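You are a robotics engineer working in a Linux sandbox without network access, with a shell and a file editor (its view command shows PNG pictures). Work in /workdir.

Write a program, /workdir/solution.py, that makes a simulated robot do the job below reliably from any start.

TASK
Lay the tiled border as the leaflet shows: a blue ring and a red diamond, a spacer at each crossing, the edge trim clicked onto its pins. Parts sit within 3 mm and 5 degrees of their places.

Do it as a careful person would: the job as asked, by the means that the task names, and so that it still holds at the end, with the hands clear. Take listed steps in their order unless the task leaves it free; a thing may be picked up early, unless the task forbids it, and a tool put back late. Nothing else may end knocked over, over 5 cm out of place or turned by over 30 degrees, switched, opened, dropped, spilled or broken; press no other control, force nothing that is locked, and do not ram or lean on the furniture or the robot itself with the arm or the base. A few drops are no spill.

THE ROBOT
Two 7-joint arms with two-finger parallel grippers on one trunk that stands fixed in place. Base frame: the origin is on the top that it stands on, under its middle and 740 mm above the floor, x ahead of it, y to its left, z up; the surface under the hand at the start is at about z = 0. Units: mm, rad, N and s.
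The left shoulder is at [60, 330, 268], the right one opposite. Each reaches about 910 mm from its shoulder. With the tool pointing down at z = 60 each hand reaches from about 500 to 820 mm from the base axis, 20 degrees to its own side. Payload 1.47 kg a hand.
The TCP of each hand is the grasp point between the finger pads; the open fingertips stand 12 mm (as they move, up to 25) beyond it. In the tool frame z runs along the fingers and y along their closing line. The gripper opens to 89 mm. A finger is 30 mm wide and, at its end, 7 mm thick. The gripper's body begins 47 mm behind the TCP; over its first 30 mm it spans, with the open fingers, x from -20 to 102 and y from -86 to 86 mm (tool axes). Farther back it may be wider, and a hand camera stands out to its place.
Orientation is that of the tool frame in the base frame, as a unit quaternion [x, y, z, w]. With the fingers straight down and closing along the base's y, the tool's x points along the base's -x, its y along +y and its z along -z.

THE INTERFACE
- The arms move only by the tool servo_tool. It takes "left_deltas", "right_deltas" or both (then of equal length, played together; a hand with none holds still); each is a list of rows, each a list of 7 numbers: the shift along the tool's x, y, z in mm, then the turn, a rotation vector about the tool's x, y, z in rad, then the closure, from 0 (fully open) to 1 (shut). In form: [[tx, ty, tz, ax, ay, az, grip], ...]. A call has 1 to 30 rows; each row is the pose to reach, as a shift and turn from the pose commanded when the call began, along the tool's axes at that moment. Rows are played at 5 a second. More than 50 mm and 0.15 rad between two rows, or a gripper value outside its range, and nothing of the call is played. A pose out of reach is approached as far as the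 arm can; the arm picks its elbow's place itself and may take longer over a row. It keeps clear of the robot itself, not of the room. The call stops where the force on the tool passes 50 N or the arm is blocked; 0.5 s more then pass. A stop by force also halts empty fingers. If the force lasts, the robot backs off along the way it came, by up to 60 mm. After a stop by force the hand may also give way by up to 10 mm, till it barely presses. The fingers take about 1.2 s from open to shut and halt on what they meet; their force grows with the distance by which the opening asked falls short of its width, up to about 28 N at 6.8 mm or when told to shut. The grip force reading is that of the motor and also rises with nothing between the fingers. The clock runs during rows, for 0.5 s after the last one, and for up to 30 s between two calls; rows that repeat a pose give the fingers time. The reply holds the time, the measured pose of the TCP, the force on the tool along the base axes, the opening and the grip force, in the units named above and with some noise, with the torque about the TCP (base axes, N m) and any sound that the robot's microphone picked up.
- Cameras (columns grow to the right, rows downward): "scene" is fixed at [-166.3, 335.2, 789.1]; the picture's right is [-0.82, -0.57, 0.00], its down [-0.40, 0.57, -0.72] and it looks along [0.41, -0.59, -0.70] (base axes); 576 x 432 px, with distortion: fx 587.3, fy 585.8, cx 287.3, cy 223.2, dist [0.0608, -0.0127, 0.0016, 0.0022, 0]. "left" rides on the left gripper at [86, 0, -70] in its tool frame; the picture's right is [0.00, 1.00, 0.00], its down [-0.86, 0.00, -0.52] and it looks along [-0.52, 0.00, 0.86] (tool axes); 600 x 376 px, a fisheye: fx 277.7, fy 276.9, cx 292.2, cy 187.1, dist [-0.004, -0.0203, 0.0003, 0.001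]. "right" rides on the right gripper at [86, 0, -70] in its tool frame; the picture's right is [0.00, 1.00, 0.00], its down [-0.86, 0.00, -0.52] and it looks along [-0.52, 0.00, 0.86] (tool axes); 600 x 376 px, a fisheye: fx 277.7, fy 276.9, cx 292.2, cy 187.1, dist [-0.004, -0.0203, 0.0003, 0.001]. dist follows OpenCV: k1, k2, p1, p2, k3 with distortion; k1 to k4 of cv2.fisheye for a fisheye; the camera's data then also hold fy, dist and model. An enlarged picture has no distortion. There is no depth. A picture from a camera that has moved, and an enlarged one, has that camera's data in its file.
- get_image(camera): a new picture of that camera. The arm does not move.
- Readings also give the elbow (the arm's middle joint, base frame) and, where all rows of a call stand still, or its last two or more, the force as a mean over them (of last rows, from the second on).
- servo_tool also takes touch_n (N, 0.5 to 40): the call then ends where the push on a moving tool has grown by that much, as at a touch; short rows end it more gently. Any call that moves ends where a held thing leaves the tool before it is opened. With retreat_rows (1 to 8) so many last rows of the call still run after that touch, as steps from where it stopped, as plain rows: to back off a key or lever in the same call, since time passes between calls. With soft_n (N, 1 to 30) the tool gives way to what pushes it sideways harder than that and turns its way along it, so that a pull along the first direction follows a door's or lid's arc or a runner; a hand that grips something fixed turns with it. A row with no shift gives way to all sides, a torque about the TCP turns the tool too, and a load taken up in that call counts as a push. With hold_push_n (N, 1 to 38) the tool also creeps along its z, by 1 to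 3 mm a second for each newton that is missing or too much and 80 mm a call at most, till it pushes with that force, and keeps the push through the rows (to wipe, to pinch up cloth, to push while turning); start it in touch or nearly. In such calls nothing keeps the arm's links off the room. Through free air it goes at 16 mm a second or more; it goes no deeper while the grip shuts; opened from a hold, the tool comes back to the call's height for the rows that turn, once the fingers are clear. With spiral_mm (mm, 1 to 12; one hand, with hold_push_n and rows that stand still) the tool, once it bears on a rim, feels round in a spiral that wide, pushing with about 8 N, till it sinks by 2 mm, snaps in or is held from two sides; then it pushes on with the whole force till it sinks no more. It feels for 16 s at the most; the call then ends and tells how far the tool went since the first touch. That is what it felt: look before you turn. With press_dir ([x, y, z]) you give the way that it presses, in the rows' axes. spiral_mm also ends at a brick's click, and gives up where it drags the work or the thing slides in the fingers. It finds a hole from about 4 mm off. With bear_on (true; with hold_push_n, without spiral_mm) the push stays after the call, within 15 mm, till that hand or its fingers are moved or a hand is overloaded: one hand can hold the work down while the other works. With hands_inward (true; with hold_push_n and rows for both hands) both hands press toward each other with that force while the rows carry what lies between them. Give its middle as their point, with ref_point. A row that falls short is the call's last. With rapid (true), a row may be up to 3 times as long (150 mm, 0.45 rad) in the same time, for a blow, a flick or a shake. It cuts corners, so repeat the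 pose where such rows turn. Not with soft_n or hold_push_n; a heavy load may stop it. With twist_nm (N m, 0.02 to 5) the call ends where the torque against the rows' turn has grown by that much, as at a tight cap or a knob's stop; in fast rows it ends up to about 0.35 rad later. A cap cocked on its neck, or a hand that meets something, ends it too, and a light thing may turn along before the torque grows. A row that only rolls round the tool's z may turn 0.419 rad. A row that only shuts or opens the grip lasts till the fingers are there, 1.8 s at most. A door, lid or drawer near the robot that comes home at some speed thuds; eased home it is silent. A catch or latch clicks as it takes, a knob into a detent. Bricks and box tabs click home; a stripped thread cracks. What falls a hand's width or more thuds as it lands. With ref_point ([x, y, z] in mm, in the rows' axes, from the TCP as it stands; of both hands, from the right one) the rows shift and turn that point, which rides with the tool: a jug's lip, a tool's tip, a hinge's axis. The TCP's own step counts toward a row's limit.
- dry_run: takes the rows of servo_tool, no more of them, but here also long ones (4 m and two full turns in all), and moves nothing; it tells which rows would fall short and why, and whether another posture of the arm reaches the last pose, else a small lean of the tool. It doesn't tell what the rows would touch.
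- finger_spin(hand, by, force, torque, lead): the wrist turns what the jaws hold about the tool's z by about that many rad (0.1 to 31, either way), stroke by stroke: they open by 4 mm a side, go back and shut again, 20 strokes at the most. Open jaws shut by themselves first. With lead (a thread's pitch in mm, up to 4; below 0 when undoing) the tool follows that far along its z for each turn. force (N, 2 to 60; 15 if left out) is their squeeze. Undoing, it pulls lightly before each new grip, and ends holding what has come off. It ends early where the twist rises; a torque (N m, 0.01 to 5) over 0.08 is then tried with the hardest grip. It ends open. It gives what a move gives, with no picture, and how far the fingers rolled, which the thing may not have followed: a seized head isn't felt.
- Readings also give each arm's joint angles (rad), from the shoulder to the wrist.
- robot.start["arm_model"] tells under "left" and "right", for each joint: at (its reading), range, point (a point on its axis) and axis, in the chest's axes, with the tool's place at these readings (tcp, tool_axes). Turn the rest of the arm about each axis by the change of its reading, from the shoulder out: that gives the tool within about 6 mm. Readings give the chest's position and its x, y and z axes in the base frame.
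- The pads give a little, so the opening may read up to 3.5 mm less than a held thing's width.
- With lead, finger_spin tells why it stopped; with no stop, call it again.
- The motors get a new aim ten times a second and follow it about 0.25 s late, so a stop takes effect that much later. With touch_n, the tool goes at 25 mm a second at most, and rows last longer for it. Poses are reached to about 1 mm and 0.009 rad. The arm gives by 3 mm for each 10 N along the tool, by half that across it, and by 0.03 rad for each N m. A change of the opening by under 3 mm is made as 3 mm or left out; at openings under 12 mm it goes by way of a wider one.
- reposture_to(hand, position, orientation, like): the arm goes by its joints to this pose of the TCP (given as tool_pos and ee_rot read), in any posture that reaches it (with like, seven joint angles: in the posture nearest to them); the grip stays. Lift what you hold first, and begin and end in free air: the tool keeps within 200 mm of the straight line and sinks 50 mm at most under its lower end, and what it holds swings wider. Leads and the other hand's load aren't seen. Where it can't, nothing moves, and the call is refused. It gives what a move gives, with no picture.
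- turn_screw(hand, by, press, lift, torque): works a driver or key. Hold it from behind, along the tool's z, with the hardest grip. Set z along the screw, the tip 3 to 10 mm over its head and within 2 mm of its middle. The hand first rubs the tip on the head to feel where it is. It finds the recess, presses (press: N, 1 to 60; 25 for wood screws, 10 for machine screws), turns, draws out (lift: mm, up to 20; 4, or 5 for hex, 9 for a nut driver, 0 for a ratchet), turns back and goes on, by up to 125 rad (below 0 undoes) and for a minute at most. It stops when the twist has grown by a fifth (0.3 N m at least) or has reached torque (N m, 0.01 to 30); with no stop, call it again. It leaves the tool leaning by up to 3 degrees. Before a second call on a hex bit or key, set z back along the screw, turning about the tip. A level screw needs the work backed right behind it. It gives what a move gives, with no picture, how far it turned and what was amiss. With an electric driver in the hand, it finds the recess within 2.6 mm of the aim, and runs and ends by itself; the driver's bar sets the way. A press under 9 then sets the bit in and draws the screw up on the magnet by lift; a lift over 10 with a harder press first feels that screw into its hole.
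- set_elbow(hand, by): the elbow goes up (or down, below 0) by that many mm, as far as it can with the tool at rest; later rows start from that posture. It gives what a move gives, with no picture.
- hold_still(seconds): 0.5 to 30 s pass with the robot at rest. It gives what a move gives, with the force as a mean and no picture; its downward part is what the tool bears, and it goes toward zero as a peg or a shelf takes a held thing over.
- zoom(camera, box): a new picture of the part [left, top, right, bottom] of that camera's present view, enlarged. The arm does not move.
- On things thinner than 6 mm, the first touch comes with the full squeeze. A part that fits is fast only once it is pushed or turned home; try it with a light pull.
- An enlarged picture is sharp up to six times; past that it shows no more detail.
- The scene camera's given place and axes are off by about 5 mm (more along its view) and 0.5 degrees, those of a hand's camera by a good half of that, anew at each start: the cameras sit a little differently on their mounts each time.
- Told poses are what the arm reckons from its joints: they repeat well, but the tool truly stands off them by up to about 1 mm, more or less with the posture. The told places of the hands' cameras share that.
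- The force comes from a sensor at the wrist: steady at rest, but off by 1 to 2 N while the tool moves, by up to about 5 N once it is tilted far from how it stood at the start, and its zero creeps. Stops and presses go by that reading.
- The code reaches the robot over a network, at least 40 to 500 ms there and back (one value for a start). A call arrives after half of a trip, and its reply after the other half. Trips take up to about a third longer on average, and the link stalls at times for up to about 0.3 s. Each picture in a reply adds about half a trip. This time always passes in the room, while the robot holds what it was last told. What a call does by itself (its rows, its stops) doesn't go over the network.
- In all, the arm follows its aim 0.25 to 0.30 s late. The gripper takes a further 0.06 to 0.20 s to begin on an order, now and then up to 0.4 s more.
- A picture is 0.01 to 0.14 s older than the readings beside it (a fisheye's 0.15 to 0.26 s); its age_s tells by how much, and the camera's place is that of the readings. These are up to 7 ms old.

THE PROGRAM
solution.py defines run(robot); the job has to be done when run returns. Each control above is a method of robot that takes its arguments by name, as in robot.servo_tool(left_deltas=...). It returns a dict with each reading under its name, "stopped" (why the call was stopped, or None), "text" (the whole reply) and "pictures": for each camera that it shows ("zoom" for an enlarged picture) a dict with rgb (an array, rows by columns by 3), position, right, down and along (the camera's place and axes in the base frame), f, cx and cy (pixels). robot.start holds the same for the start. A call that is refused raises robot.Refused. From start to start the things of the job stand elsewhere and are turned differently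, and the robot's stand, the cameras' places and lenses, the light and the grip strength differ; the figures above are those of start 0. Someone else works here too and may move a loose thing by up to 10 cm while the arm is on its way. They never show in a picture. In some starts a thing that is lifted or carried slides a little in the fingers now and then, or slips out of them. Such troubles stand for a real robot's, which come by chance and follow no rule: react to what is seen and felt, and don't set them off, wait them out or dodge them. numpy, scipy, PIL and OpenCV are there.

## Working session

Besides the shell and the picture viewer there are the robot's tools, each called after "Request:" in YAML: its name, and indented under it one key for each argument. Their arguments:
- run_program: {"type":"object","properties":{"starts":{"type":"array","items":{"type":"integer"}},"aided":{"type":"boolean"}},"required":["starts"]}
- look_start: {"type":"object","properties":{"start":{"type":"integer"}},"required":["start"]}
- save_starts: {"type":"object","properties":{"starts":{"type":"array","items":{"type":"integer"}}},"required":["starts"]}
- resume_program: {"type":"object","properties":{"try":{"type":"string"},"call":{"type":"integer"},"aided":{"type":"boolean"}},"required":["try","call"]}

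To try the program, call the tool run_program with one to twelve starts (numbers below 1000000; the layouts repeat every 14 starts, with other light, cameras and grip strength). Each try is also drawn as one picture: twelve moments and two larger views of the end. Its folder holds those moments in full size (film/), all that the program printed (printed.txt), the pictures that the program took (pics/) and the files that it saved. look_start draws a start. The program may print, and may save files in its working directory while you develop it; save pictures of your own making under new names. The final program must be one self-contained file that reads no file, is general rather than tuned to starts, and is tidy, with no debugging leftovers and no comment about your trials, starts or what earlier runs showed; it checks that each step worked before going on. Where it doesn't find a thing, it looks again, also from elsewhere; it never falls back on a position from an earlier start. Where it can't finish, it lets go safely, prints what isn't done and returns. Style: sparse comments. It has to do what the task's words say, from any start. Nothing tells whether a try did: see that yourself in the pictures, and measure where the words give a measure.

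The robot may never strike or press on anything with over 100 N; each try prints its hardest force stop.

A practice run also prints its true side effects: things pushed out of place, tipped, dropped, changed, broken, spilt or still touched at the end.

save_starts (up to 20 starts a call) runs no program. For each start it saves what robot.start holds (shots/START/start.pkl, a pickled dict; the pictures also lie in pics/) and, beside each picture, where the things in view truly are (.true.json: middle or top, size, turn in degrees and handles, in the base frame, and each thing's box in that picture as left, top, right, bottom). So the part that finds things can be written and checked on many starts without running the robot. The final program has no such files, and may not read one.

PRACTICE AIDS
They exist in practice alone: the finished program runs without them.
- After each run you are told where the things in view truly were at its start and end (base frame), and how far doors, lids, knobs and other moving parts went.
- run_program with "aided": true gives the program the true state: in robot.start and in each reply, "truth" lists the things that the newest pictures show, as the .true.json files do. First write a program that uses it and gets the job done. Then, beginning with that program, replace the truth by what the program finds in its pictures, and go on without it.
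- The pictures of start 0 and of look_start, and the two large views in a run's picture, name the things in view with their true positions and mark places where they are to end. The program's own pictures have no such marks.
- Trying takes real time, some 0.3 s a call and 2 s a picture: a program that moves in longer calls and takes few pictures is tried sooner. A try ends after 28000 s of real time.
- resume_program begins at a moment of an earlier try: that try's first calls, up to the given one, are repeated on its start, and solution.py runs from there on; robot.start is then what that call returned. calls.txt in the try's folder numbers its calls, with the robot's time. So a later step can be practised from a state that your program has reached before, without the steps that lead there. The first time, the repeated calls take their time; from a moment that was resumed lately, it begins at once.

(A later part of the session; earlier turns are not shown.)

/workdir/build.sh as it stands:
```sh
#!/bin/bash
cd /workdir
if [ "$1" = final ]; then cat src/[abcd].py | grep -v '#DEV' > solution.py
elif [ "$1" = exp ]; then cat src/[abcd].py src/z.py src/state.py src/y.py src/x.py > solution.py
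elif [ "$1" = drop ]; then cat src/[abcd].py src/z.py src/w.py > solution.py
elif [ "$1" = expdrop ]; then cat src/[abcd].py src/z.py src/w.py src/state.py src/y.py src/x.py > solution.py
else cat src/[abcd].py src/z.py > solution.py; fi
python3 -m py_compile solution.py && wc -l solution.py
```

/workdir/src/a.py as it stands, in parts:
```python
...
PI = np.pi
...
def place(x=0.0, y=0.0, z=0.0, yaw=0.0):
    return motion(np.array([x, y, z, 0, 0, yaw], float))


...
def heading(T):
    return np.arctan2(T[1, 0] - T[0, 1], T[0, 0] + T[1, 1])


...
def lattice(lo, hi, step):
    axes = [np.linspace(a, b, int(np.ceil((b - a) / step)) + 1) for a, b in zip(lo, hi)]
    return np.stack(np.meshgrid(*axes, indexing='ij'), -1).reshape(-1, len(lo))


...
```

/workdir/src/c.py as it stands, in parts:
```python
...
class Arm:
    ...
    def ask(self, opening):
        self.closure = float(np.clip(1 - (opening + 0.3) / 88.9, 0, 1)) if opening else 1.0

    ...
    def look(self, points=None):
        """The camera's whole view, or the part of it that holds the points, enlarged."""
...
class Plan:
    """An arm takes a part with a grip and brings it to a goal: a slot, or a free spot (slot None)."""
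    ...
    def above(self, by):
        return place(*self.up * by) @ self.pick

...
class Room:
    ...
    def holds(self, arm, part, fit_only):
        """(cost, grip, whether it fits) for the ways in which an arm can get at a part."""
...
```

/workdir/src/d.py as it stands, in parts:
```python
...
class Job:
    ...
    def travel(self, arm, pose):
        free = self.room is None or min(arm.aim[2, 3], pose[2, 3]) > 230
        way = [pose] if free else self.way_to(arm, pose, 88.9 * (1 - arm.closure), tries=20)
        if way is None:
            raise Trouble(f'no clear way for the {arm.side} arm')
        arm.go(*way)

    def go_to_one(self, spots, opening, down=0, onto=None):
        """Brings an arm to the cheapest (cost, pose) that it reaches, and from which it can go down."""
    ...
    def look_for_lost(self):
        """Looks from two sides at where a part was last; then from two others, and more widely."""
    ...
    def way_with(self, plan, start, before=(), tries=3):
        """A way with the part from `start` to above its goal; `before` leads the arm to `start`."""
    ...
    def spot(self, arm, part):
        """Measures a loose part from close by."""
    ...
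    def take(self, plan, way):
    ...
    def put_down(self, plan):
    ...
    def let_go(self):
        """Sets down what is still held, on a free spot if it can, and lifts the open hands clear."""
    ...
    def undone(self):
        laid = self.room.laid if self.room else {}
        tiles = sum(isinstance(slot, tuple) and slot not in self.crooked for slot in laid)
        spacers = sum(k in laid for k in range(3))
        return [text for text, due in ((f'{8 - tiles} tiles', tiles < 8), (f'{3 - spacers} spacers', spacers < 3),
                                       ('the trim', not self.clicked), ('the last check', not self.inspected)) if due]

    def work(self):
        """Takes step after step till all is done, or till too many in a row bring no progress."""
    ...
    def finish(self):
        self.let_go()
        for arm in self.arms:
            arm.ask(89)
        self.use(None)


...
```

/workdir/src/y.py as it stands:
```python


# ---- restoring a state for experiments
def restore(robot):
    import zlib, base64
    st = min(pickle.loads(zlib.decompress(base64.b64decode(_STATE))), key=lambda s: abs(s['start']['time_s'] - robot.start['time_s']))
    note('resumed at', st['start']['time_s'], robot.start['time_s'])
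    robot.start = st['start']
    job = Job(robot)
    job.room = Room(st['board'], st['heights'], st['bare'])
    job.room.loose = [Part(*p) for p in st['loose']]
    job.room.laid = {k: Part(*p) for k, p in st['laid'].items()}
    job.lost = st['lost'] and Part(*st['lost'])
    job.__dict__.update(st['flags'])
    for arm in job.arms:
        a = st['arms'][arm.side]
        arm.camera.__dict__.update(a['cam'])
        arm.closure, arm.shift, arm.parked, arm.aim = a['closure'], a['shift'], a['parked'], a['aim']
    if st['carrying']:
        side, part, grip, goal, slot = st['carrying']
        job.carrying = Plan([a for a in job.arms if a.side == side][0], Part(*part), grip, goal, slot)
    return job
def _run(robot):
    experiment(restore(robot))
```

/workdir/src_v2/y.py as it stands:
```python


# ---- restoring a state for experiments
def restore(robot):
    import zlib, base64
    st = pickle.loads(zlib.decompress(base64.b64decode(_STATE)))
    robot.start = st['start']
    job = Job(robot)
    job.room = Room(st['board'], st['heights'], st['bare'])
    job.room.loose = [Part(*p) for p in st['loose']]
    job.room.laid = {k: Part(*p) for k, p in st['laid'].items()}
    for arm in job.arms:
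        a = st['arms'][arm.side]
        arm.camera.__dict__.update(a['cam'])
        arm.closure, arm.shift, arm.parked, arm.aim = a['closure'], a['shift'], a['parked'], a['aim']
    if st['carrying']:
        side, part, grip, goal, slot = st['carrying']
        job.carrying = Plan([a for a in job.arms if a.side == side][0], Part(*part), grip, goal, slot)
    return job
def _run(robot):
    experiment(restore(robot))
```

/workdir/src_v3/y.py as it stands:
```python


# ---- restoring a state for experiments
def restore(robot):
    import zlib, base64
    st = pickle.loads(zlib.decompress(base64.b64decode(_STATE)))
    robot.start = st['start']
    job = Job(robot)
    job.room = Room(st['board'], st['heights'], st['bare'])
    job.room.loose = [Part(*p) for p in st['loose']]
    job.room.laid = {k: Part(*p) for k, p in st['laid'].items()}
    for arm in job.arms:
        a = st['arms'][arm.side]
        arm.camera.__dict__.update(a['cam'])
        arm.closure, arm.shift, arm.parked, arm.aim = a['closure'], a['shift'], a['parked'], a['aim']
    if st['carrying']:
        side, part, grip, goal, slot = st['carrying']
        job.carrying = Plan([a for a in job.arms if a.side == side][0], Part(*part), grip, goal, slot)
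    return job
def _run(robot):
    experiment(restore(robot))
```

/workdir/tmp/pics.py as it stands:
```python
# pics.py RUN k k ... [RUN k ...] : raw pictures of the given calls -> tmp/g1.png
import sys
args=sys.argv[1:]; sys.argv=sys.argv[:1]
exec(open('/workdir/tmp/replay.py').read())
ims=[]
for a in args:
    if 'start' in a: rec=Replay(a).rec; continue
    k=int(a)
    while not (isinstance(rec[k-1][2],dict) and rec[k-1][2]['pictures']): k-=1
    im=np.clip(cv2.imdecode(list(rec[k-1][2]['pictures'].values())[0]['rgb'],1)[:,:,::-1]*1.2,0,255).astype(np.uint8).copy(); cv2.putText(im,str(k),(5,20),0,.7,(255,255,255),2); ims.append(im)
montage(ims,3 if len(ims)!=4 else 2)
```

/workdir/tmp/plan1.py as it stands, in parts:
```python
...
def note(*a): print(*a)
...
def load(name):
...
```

```bash
cd /workdir
cat > src/x.py <<'EOF'


def experiment(job):
    step, n = job.next_step, [0]
    def next_step():
        n[0] += 1
        if n[0] == 2:
            job.room.loose[0].pose = job.room.loose[0].pose @ place(yaw=PI)
        return step() if n[0] < 14 else None
    job.next_step = next_step
    job.let_go()
    job.work()
    job.finish()
    print(job.undone())
EOF
./build.sh exp
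```

```text
1957 solution.py
```

Request:
resume_program:
  try: "020_start43"
  call: 775

```text
start 43: the program ran to its end; ended at 1292 s after 167 calls; force stops 0; side effects: none; picture: runs/029_start43/film.png
truly, at the start (base frame, mm): blue cement tile middle [373.0, -44.0, 8.0], turned 1.0 degrees; blue cement tile middle [370.0, -543.0, 8.0], turned -89.0 degrees; blue cement tile middle [288.0, 73.0, 8.0], turned 82.0 degrees; blue cement tile middle [219.0, -443.0, 8.0], turned -177.0 degrees; red cement tile middle [373.0, -466.0, 8.0], turned 86.0 degrees; red cement tile middle [266.0, -6.0, 8.0], turned 176.0 degrees; red cement tile middle [294.0, -430.0, 8.0], turned 1.0 degrees; red cement tile middle [385.0, 53.0, 8.0], turned -94.0 degrees; green cross spacer middle [202.0, -70.0, 13.0], turned -54.0 degrees; green cross spacer middle [107.0, -22.0, 13.0], turned -75.0 degrees; green cross spacer middle [143.0, 91.0, 13.0], turned -64.0 degrees; front edge trim middle [196.0, -228.0, 8.0], turned -90.0 degrees; leaflet middle [533.0, -273.0, 133.0], turned -91.0 degrees; red handwheel middle [360.0, 230.0, 11.0], turned -90.0 degrees; chrome cover dome middle [275.0, 190.0, 12.0], turned -90.0 degrees
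truly, at the end (base frame, mm): 
Setback: the trim does not click
Setback: the trim does not click
Setback: a part is out of reach
Setback: the trim does not click
['the trim', 'the last check']
```

```bash
cd /workdir; grep -v "slits\|inspect\|study" runs/029*/log.txt | cut -c1-200 | head -70
```

```text
  0 resumed at 1027.3 1027.3
  9   lost trim top 10 None 0.6
  9   lost trim side 40 [227.05 -231.56 25.01 y0.02 l1.8] 0.88
 11 plan right trim [227.05 -231.56 25.01 y0.02 l1.8] pick [227.65 -206.65 44.79 y-89.98 l1.8] -> None [242.51 -42.33 29.43 y-161.76 l62.2]
 14   spot trim [226.57 -231.82 25.23 y-0.02 l1.7] 0.97 moved 0.5
 18   grip 16.0 28.2
 32   lost trim top 17 [243.79 -42.42 31.75 y-156.52 l8.4] 0.9
 34 plan right trim [243.79 -42.42 31.75 y23.48 l8.4] pick [242.73 -39.76 51.18 y113.48 l8.4] -> None [240.00 30.48 16.00 y23.48 l0.0]
 38   elbow right [ -45.1 -271. ] [33.0, -318.1, 564.0]
 39   spot trim [244.08 -42.14 31.36 y23.33 l8.1] 0.99 moved 0.4
 43   grip 14.1 27.7
 58 plan right trim [240.00 30.48 16.00 y23.48 l0.0] pick [240.00 30.48 35.64 y-66.52 l0.0] -> trim [247.02 -230.62 34.40 y0.18 l0.0]
 61   spot trim [240.83 31.15 16.00 y23.78 l0.0] 1.00 moved 1.1
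 65   grip 14.1 27.9
 68   held [-57.25 0.08 46.95 y0.59 l0.0] 0.89 slid [0.25 1.05 -0.24 y0.14 l0.2]
 75   down, left 1.2 [245.80 -230.10 55.20 y-90.16 l0.5] [-0.4  0.6  3.1]
 76   wiggle, left -0.6 [245.90 -230.10 53.40 y-90.16 l0.1] [-1.5 -0.6  0.5]
 81    moved? [-27.43 26.74 28.00 y-0.32 l0.0] [-25.55 26.86 28.00 y-0.31 l0.0] 0.43 1.00
 81   trim [-0.56 0.54 1.26 y0.02 l0.0] 0.97
 83   touch -0.0
 84   press 18 [246.90 -230.20 52.30 y-89.84 l0.5] [-1.3 -2.  16.2] 
 85   press 28 [247.00 -230.30 52.20 y-89.84 l0.3] [-3.4  1.  28.3] 
 86   press 38 [246.80 -230.30 52.20 y-89.92 l0.7] [-2.4 -1.2 38. ] 
 87   press None [246.90 -230.30 52.20 y-89.92 l0.6] [-6.4 -3.4 48.4] 
 88   cut right [238.50 -233.60 52.50 y-89.92 l0.5] aim [246.90 -230.30 52.20 y-89.92 l0.6] [-1.2, -0.3, 1.5] 
 88   eased [238.50 -233.60 52.50 y-89.92 l0.5] [-1.2 -0.3  1.5]
 90 TROUBLE the trim does not click 
 93   trim [-0.69 0.12 1.42 y0.00 l0.0] 0.98
 95   touch -0.1
 96   press 18 [247.60 -230.40 52.10 y-89.84 l0.2] [-2.7 -1.6 19.2] 
 97   press 28 [247.50 -230.50 52.00 y-89.84 l0.4] [-4.  -0.7 29.3] 
 98   press 38 [247.50 -230.50 52.00 y-89.84 l0.5] [-2.2 -0.7 37.8] 
 99   press None [247.50 -230.50 52.00 y-89.84 l0.4] [-6.4 -2.5 48.1] 
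100   cut right [238.70 -233.50 52.30 y-89.84 l0.6] aim [247.50 -230.50 52.00 y-89.84 l0.4] [-1.8, -1.4, 3.9] 
100   eased [238.70 -233.50 52.30 y-89.84 l0.6] [-1.8 -1.4  3.9]
102 TROUBLE the trim does not click 
102 TROUBLE a part is out of reach 
115   elbow right [-108.2 -327.9] [-46.9, -267.1, 538.9]
123 stock 
126   elbow left [-32.1 479.9] [-72.0, 408.0, 523.0]
133   lost trim top 15 [246.72 -230.91 27.94 y-179.96 l0.4] 0.89
145   tile (1, 2) off [1.6  0.29] -0.12 1.00
150   tile (1, 2) off [-0.71  0.13] -0.02 1.00
154   trim [-0.58 0.01 1.44 y0.01 l0.0] 0.97
156   touch -0.4
157   press 18 [247.80 -230.40 52.10 y-89.84 l0.3] [-1.8 -0.8 16.8] 
158   press 28 [247.70 -230.40 52.00 y-89.84 l0.6] [-3.1  1.4 28.3] 
159   press 38 [247.60 -230.40 52.00 y-89.84 l0.8] [-1.6 -3.3 37.7] 
160   press None [247.60 -230.60 52.00 y-89.92 l0.7] [-5.7 -0.7 46.2] 
161   cut right [238.10 -234.60 52.60 y-89.84 l0.5] aim [247.60 -230.60 52.00 y-89.92 l0.7] [-0.5, -0.7, 1.6] 
161   eased [238.10 -234.60 52.60 y-89.84 l0.5] [-0.5 -0.7  1.6]
163 TROUBLE the trim does not click 
167   elbow right [ -82.1 -298.1] [-20.0, -247.7, 543.0]
167 END sim [1291.5] real 329 cpu 22 {'servo_tool': (108, 264), 'dry_run': (28, 16), 'zoom': (16, 13), 'get_image': (11, 9), 'set_elbow': (4, 5)}
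```

```bash
cd /workdir; python3 tmp/pics.py 028_start43 37 60 80 029_start43 39 61 81; diff <(grep -n "hold_push" src_v3/d.py) <(grep -n "hold_push" src/d.py)
```

```text
1,2c1,2
< 624:                arm.play([arm.aim] * 8, hold_push_n=force, soft_n=3)
< 630:        arm.play([arm.aim] * 8, hold_push_n=2, soft_n=2)
---
> 655:                arm.play([arm.aim] * 8, hold_push_n=force, soft_n=3)
> 661:        arm.play([arm.aim] * 6, hold_push_n=2, soft_n=4)
```

View /workdir/tmp/g1.png

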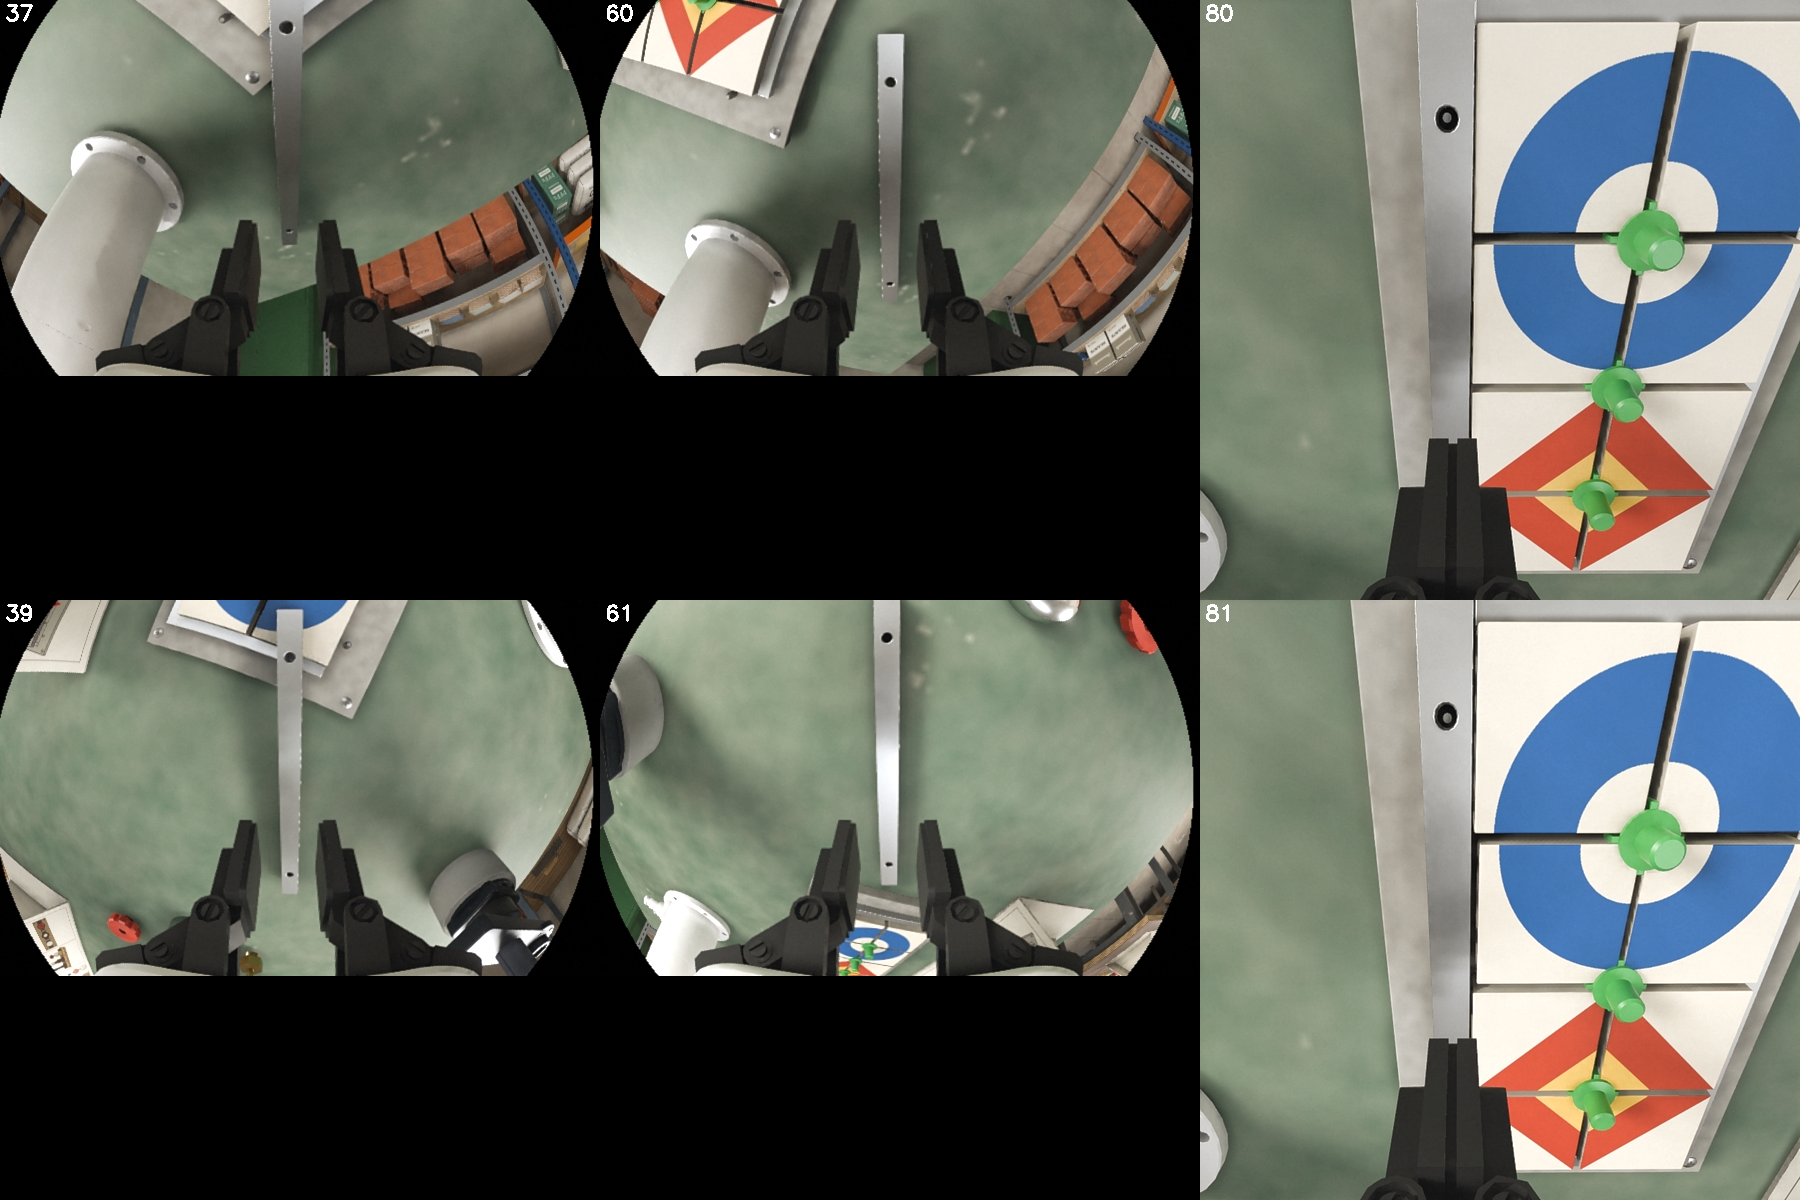

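```bash
cd /workdir
cat > src/x.py <<'EOF'


def experiment(job):
    job.let_go()
    job.look_for_lost()
    trim = job.room.loose[0]
    room = job.room
    hold = [h for h in room.holds(job.arms[0], trim, True)][0]
    plan = Plan(job.arms[0], trim, hold[1], place(330, -20, 14, heading(trim.pose) + PI / 2 * np.sign(-heading(trim.pose @ hold[1]))))
    plan.goal = place(330, 0, 14, heading(trim.pose))
    arm = plan.arm
    arm.ask(plan.wide)
    job.travel(arm, plan.above(70))
    job.spot(arm, trim)
    job.take(plan, job.way_with(plan, plan.pick))
    job.put_down(plan)
    arm.ask(89)
    at = np.array([330, 85, 7.0])
    for point, yaw in (((330, 85, 7), 0.3), ((330, 85, 7), PI), ((330, 110, 7), -PI / 2), ((330, 110, 7), PI), ((330, 110, 7), -PI + 0.7), ((330, 110, 7), 0.5)):
        hand = place(*point[:2], 48, yaw) @ place(-30)
        try:
            a = job.go_to_one([(0, hand)], 89)
            a.look(np.array(point) + lattice((-14, -14, 0), (14, 14, 0), 14))
        except Trouble as t:
            note('no', point, yaw)
    job.finish()
EOF
./build.sh exp
```

```text
1969 solution.py
```

Request:
resume_program:
  try: "020_start43"
  call: 775

```text
start 43: the program ran to its end; ended at 1066 s after 20 calls; force stops 0; side effects: tb trim is still touched; picture: runs/030_start43/film.png
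truly, at the start (base frame, mm): blue cement tile middle [373.0, -44.0, 8.0], turned 1.0 degrees; blue cement tile middle [370.0, -543.0, 8.0], turned -89.0 degrees; blue cement tile middle [288.0, 73.0, 8.0], turned 82.0 degrees; blue cement tile middle [219.0, -443.0, 8.0], turned -177.0 degrees; red cement tile middle [373.0, -466.0, 8.0], turned 86.0 degrees; red cement tile middle [266.0, -6.0, 8.0], turned 176.0 degrees; red cement tile middle [294.0, -430.0, 8.0], turned 1.0 degrees; red cement tile middle [385.0, 53.0, 8.0], turned -94.0 degrees; green cross spacer middle [202.0, -70.0, 13.0], turned -54.0 degrees; green cross spacer middle [107.0, -22.0, 13.0], turned -75.0 degrees; green cross spacer middle [143.0, 91.0, 13.0], turned -64.0 degrees; front edge trim middle [196.0, -228.0, 8.0], turned -90.0 degrees; leaflet middle [533.0, -273.0, 133.0], turned -91.0 degrees; red handwheel middle [360.0, 230.0, 11.0], turned -90.0 degrees; chrome cover dome middle [275.0, 190.0, 12.0], turned -90.0 degrees
truly, at the end (base frame, mm): blue cement tile middle [332.0, -150.0, 20.0], turned -180.0 degrees; blue cement tile middle [278.0, -150.0, 20.0], turned -90.0 degrees; blue cement tile middle [332.0, -203.0, 20.0], turned 90.0 degrees; blue cement tile middle [278.0, -203.0, 20.0], turned 0.0 degrees; red cement tile middle [279.0, -310.0, 20.0], turned 0.0 degrees; red cement tile middle [332.0, -310.0, 20.0], turned 90.0 degrees; red cement tile middle [332.0, -257.0, 20.0], turned 180.0 degrees; red cement tile middle [278.0, -257.0, 20.0], turned -90.0 degrees; green cross spacer middle [306.0, -284.0, 32.0], turned -90.0 degrees; green cross spacer middle [306.0, -177.0, 32.0], turned -90.0 degrees; green cross spacer middle [306.0, -230.0, 32.0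], turned -89.0 degrees; front edge trim middle [329.0, 2.0, 19.0], turned -90.0 degrees; chrome cover dome middle [275.0, 190.0, 12.0], turned -90.0 degrees; red handwheel middle [360.0, 230.0, 11.0], turned -90.0 degrees; brass bonnet middle [190.0, 205.0, 29.0], turned -90.0 degrees; blue index button middle [270.0, 275.0, 7.0], turned -90.0 degrees
Traceback (most recent call last):
  File "solution.py", line 1915, in run
    try: _run(r)
         ~~~~^^^
  File "solution.py", line 1943, in _run
    experiment(restore(robot))
    ~~~~~~~~~~^^^^^^^^^^^^^^^^
  File "solution.py", line 1959, in experiment
    job.put_down(plan)
    ~~~~~~~~~~~~^^^^^^
  File "solution.py", line 1536, in put_down
    raise Trouble('something lay on the spot')
<run_path>.Trouble: something lay on the spot
```

```bash
cd /workdir; cat runs/030*/log.txt | cut -c1-200 | head -30; python3 - <<'EOF'
import pickle,cv2,numpy as np
s,rec=pickle.load(open('/workdir/runs/030_start43/rec.pkl','rb'))
ims=[cv2.imdecode(r['pictures']['zoom']['rgb'],1)[:,:,::-1] for n,k,r in rec if n=='zoom'][2:]
ims=[cv2.resize(np.clip(i*1.4,0,255).astype(np.uint8),(500,500)) for i in ims]
while len(ims)%3: ims.append(ims[0]*0)
cv2.imwrite('/workdir/tmp/g1.png',np.vstack([np.hstack(ims[k:k+3]) for k in range(0,len(ims),3)]))
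EOF
```

```text
  0 resumed at 1027.3 1027.3
  9   lost trim top 11 None 0.6
  9   lost trim side 40 [226.72 -231.79 24.75 y-0.07 l1.9] 0.88
 12   spot trim [226.76 -231.90 25.16 y179.98 l1.8] 1.00 moved 0.1
 16   grip 16.0 28.2
Traceback (most recent call last):
  File "solution.py", line 1915, in run
    try: _run(r)
         ~~~~^^^
  File "solution.py", line 1943, in _run
    experiment(restore(robot))
    ~~~~~~~~~~^^^^^^^^^^^^^^^^
  File "solution.py", line 1959, in experiment
    job.put_down(plan)
    ~~~~~~~~~~~~^^^^^^
  File "solution.py", line 1536, in put_down
    raise Trouble('something lay on the spot')
<run_path>.Trouble: something lay on the spot
 20 END sim [1065.8] real 51 cpu 11 {'servo_tool': (13, 29), 'dry_run': (4, 9), 'zoom': (2, 2), 'get_image': (1, 1)}Traceback (most recent call last):
  File "<stdin>", line 6, in <module>
    return _nx.concatenate(arrs, 0, dtype=dtype, casting=casting)
           ~~~~~~~~~~~~~~~^^^^^^^^^^^^^^^^^^^^^^^^^^^^^^^^^^^^^^^
ValueError: need at least one array to concatenate
```

View /workdir/tmp/g1.png

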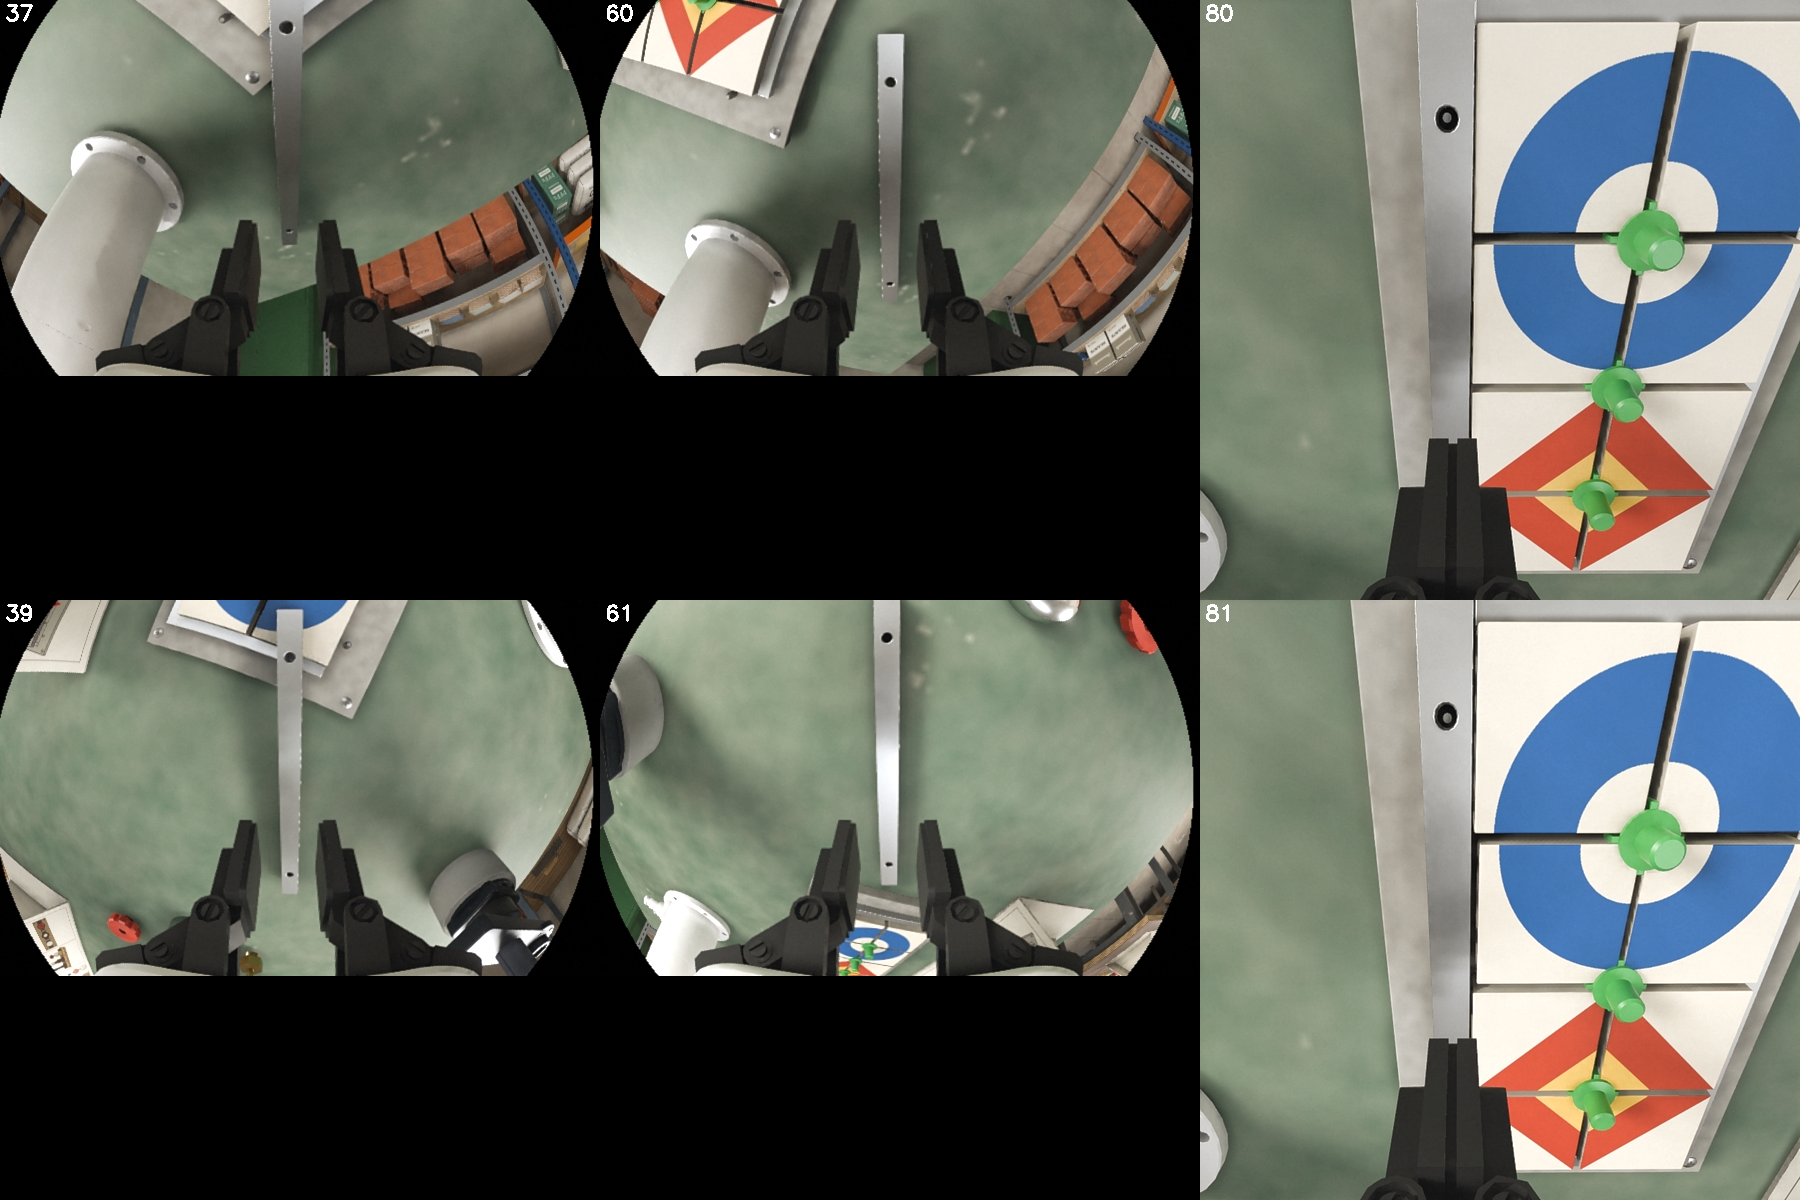

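```bash
cd /workdir; sed -i 's/plan.goal = place(330, 0, 14/plan.goal = place(330, 35, 14/; s/(330, 85, 7)/(330, -50, 7)/g; s/(330, 110, 7)/(330, -75, 7)/g; s/, -PI \/ 2), (/, PI \/ 2), (/; s/-PI + 0.7/PI - 0.7/; s/\*point\[:2\], 48/*point[:2], 55/' src/x.py; ./build.sh exp
```

```text
1969 solution.py
```

Request:
resume_program:
  try: "020_start43"
  call: 775

```text
start 43: the program ran to its end; ended at 1104 s after 44 calls; force stops 0; side effects: none; picture: runs/031_start43/film.png
truly, at the start (base frame, mm): blue cement tile middle [373.0, -44.0, 8.0], turned 1.0 degrees; blue cement tile middle [370.0, -543.0, 8.0], turned -89.0 degrees; blue cement tile middle [288.0, 73.0, 8.0], turned 82.0 degrees; blue cement tile middle [219.0, -443.0, 8.0], turned -177.0 degrees; red cement tile middle [373.0, -466.0, 8.0], turned 86.0 degrees; red cement tile middle [266.0, -6.0, 8.0], turned 176.0 degrees; red cement tile middle [294.0, -430.0, 8.0], turned 1.0 degrees; red cement tile middle [385.0, 53.0, 8.0], turned -94.0 degrees; green cross spacer middle [202.0, -70.0, 13.0], turned -54.0 degrees; green cross spacer middle [107.0, -22.0, 13.0], turned -75.0 degrees; green cross spacer middle [143.0, 91.0, 13.0], turned -64.0 degrees; front edge trim middle [196.0, -228.0, 8.0], turned -90.0 degrees; leaflet middle [533.0, -273.0, 133.0], turned -91.0 degrees; red handwheel middle [360.0, 230.0, 11.0], turned -90.0 degrees; chrome cover dome middle [275.0, 190.0, 12.0], turned -90.0 degrees
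truly, at the end (base frame, mm): blue cement tile middle [332.0, -150.0, 20.0], turned -180.0 degrees; blue cement tile middle [278.0, -150.0, 20.0], turned -90.0 degrees; blue cement tile middle [332.0, -203.0, 20.0], turned 90.0 degrees; blue cement tile middle [278.0, -203.0, 20.0], turned 0.0 degrees; red cement tile middle [279.0, -310.0, 20.0], turned 0.0 degrees; red cement tile middle [332.0, -310.0, 20.0], turned 90.0 degrees; red cement tile middle [332.0, -257.0, 20.0], turned 180.0 degrees; red cement tile middle [278.0, -257.0, 20.0], turned -90.0 degrees; green cross spacer middle [306.0, -284.0, 32.0], turned -90.0 degrees; green cross spacer middle [306.0, -177.0, 32.0], turned -90.0 degrees; green cross spacer middle [306.0, -230.0, 32.0], turned -89.0 degrees; front edge trim middle [330.0, 36.0, 7.0], turned -90.0 degrees; red handwheel middle [360.0, 230.0, 11.0], turned -90.0 degrees; chrome cover dome middle [275.0, 190.0, 12.0], turned -90.0 degrees; blue index button middle [270.0, 275.0, 7.0], turned -90.0 degrees; brass bonnet middle [190.0, 205.0, 29.0], turned -90.0 degrees
```

```bash
cd /workdir; cat runs/031*/log.txt | cut -c1-200 | head -30; python3 - <<'EOF'
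import pickle,cv2,numpy as np
s,rec=pickle.load(open('/workdir/runs/031_start43/rec.pkl','rb'))
ims=[cv2.imdecode(r['pictures']['zoom']['rgb'],1)[:,:,::-1] for n,k,r in rec if n=='zoom'][2:]
ims=[cv2.resize(np.clip(i*1.4,0,255).astype(np.uint8),(500,500)) for i in ims]
while len(ims)%3: ims.append(ims[0]*0)
cv2.imwrite('/workdir/tmp/g2.png',np.vstack([np.hstack(ims[k:k+3]) for k in range(0,len(ims),3)]))
EOF
```

```text
  0 resumed at 1027.3 1027.3
  9   lost trim top 14 None 0.6
  9   lost trim side 40 [227.01 -231.87 25.69 y0.01 l1.6] 0.88
 12   spot trim [226.83 -232.00 25.95 y179.98 l1.5] 0.97 moved 0.2
 16   grip 16.0 28.2
 35 no (330, -75, 7) 2.441592653589793
 44 END sim [1104.1] real 106 cpu 9 {'servo_tool': (25, 79), 'dry_run': (11, 12), 'zoom': (7, 6), 'get_image': (1, 1)}
```

View /workdir/tmp/g2.png

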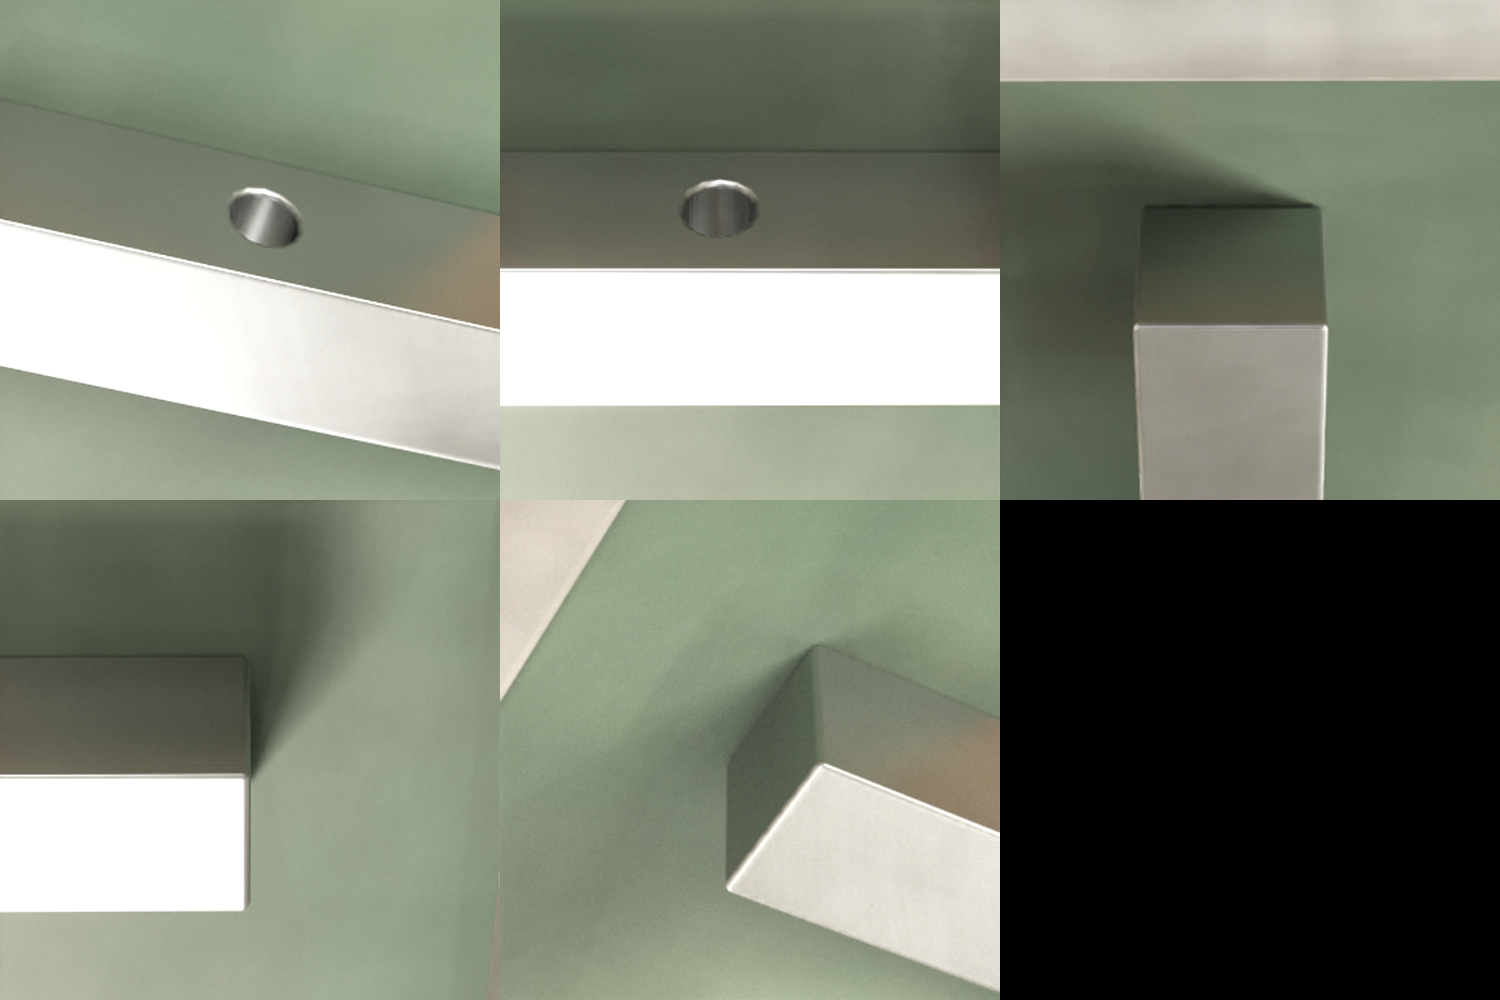

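```bash
cd /workdir; grep -E " press | eased| touch " runs/01[6-9]*/log.txt runs/020*/log.txt | sed 's/runs\///; s/\/log.txt//' | cut -c1-140 | head -70; python3 - <<'EOF'
import pickle
s,rec=pickle.load(open('/workdir/runs/029_start43/rec.pkl','rb'))
for k in (87,88,89): print(k,rec[k-1][1].keys(),[l for l in rec[k-1][2]['text'].split('\n') if not l.startswith(('left','chest'))]); print()
EOF
```

```text
016_start30:310   press 18 [246.80 -231.00 53.40 y-89.68 l0.2] [-2.5, -1.1, 18.7] 
016_start30:311   press 28 [246.50 -231.20 52.30 y-89.68 l0.1] [-2.8, -0.2, 27.6] heard: snap
016_start31:333   press 18 [247.30 -232.40 54.10 y90.32 l0.6] [-2.1, 3.5, 18.6] 
016_start31:334   press 28 [246.90 -231.60 53.20 y90.32 l0.5] [-0.8, 1.5, 27.1] heard: snap
016_start32:309   press 18 [295.80 -280.20 52.40 y-89.68 l0.2] [-3.9, -0.6, 20.5] heard: snap
017_start33:405   touch 4.8
017_start33:406   press 18 [245.20 -230.10 56.40 y89.84 l0.9] [-1.6, 3.1, 17.9] 
017_start33:407   press 28 [245.40 -230.60 56.10 y89.84 l2.2] [-1.8, 2.9, 28.4] 
017_start33:408   press 38 [245.20 -230.60 56.00 y89.84 l2.1] [-0.5, 0.4, 38.3] 
017_start33:409   press None [245.20 -230.60 56.00 y89.84 l2.1] [-1.3, 2.5, 42.0] 
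017_start33:416   touch 0.1
017_start33:417   press 18 [246.00 -229.20 52.20 y90.32 l0.2] [-0.5, 1.7, 17.0] 
017_start33:418   press 28 [246.00 -229.20 52.20 y90.32 l0.1] [-1.8, 3.0, 28.7] 
017_start33:419   press 38 [245.90 -229.20 52.20 y90.32 l0.2] [-1.0, 1.3, 37.5] 
017_start33:420   press None [245.90 -229.20 52.10 y90.32 l0.1] [-2.2, 5.1, 43.4] 
017_start34:400   touch 1.5
017_start34:401   press 18 [246.90 -329.90 52.40 y-90.16 l0.2] [-2.4, 0.7, 18.4] heard: snap
017_start35:319   touch 6.2
017_start35:414   touch 1.2
017_start35:415   press 18 [298.10 -279.30 52.40 y-89.51 l0.2] [-2.5, -0.9, 17.6] heard: snap
017_start36:306   touch 1.8
017_start36:307   press 18 [295.60 -280.60 52.50 y-90.16 l0.3] [-2.1, -1.3, 18.0] heard: snap
017_start40:359   touch 4.6
017_start40:360   press 18 [245.80 -330.10 53.50 y-90.00 l0.1] [-1.9, -0.9, 17.4] 
017_start40:361   press 28 [245.50 -329.90 52.40 y-90.00 l0.2] [-3.2, 1.6, 30.7] heard: snap
017_start41:292   touch 5.1
017_start41:337   touch 1.9
017_start41:338   press 18 [298.70 -280.00 53.80 y89.84 l0.3] [-2.4, -0.2, 17.9] 
017_start41:339   press 28 [298.00 -280.00 52.70 y89.92 l0.6] [-1.5, -1.3, 27.2] heard: snap
019_start33:449   touch 1.5
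019_start33:450   press 18 [245.50 -229.90 53.60 y-90.16 l0.0] [-1.9  0.  15.6] 
019_start33:451   press 28 [245.00 -230.60 52.40 y-90.16 l0.2] [-2.2  0.9 27. ] heard: snap
019_start33:452   eased [242.20 -231.10 52.60 y-90.08 l0.3] [-0.4 -0.1  0.7]
019_start37:517   touch 1.1
019_start37:518   press 18 [246.10 -231.60 53.00 y-90.32 l0.2] [-2.2  1.  17.5] 
019_start37:519   press 28 [245.70 -231.30 52.10 y-90.32 l0.1] [-3.2 -0.2 28.4] heard: snap
019_start37:520   eased [239.60 -233.40 52.40 y-90.16 l0.9] [-0.2  0.1  1.3]
019_start38:370   touch 1.7
019_start38:371   press 18 [247.30 -230.30 52.40 y-90.16 l0.2] [-2.2 -0.6 17.5] heard: snap
019_start38:372   eased [244.60 -231.30 52.60 y-90.32 l0.2] [1.8 0.8 2.3]
019_start39:529   touch 1.5
019_start39:530   press 18 [247.60 -231.10 52.20 y-90.40 l0.3] [-0.3  0.6 15.1] heard: snap
019_start39:531   eased [246.00 -232.00 52.30 y-90.49 l0.3] [ 0.4 -0.4  0.7]
020_start46:861   touch 0.8
020_start46:862   press 18 [295.10 -280.30 52.00 y89.84 l0.3] [-3.2 -1.1 18.5] heard: snap
020_start46:863   eased [293.00 -280.90 52.20 y89.60 l0.2] [ 1.9 -0.8  1.9]
87 dict_keys(['right_deltas']) ['time_s: 1161.3', 'right_tool_pos: [246.9, -230.3, 52.2]', 'right_ee_rot: [0.707, 0.708, 0.004, 0.003]', 'right_ft_force: [-6.4, -3.4, 48.4]', 'right_mean force: [-6.48, -3.43, 48.49]', 'right_wrist_torque: [-0.14, 0.04, 0.08]', 'right_opening: 0.0', 'right_grip_force: 21.4', 'right_joint angles: [0.855, -0.646, -0.572, 3.126, -0.571, 0.653, -0.724]', 'right_elbow: [-11.0, -455.1, 528.9]', "right joints allow a turn about the tool's z of: [3.84, -2.793]"]

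88 dict_keys(['right_deltas', 'hold_push_n', 'soft_n']) ['time_s: 1163.1', 'right_tool_pos: [238.5, -233.6, 52.5]', 'right_ee_rot: [0.707, 0.708, -0.004, 0.0]', 'right_ft_force: [-1.2, -0.3, 1.5]', 'right_mean force: [-0.16, 0.04, 8.01]', 'right_wrist_torque: [0.04, -0.11, 0.01]', 'right_opening: 0.0', 'right_grip_force: 21.4', 'right_joint angles: [0.845, -0.689, -0.562, 3.142, -0.562, 0.698, -0.73]', 'right_elbow: [-19.9, -462.0, 522.3]', "right joints allow a turn about the tool's z of: [4.363, -2.793]"]

89 dict_keys(['right_deltas']) ['time_s: 1164.5', 'right_tool_pos: [238.2, -233.7, 82.8]', 'right_ee_rot: [0.707, 0.708, -0.004, 0.001]', 'right_ft_force: [-0.9, -0.4, 0.3]', 'right_wrist_torque: [0.07, -0.15, 0.0]', 'right_opening: 0.0', 'right_grip_force: 21.5', 'right_joint angles: [0.852, -0.857, -0.511, 3.108, -0.499, 0.894, -0.742]', 'right_elbow: [-46.7, -490.8, 493.9]', "right joints allow a turn about the tool's z of: [4.363, -2.793]"]
```

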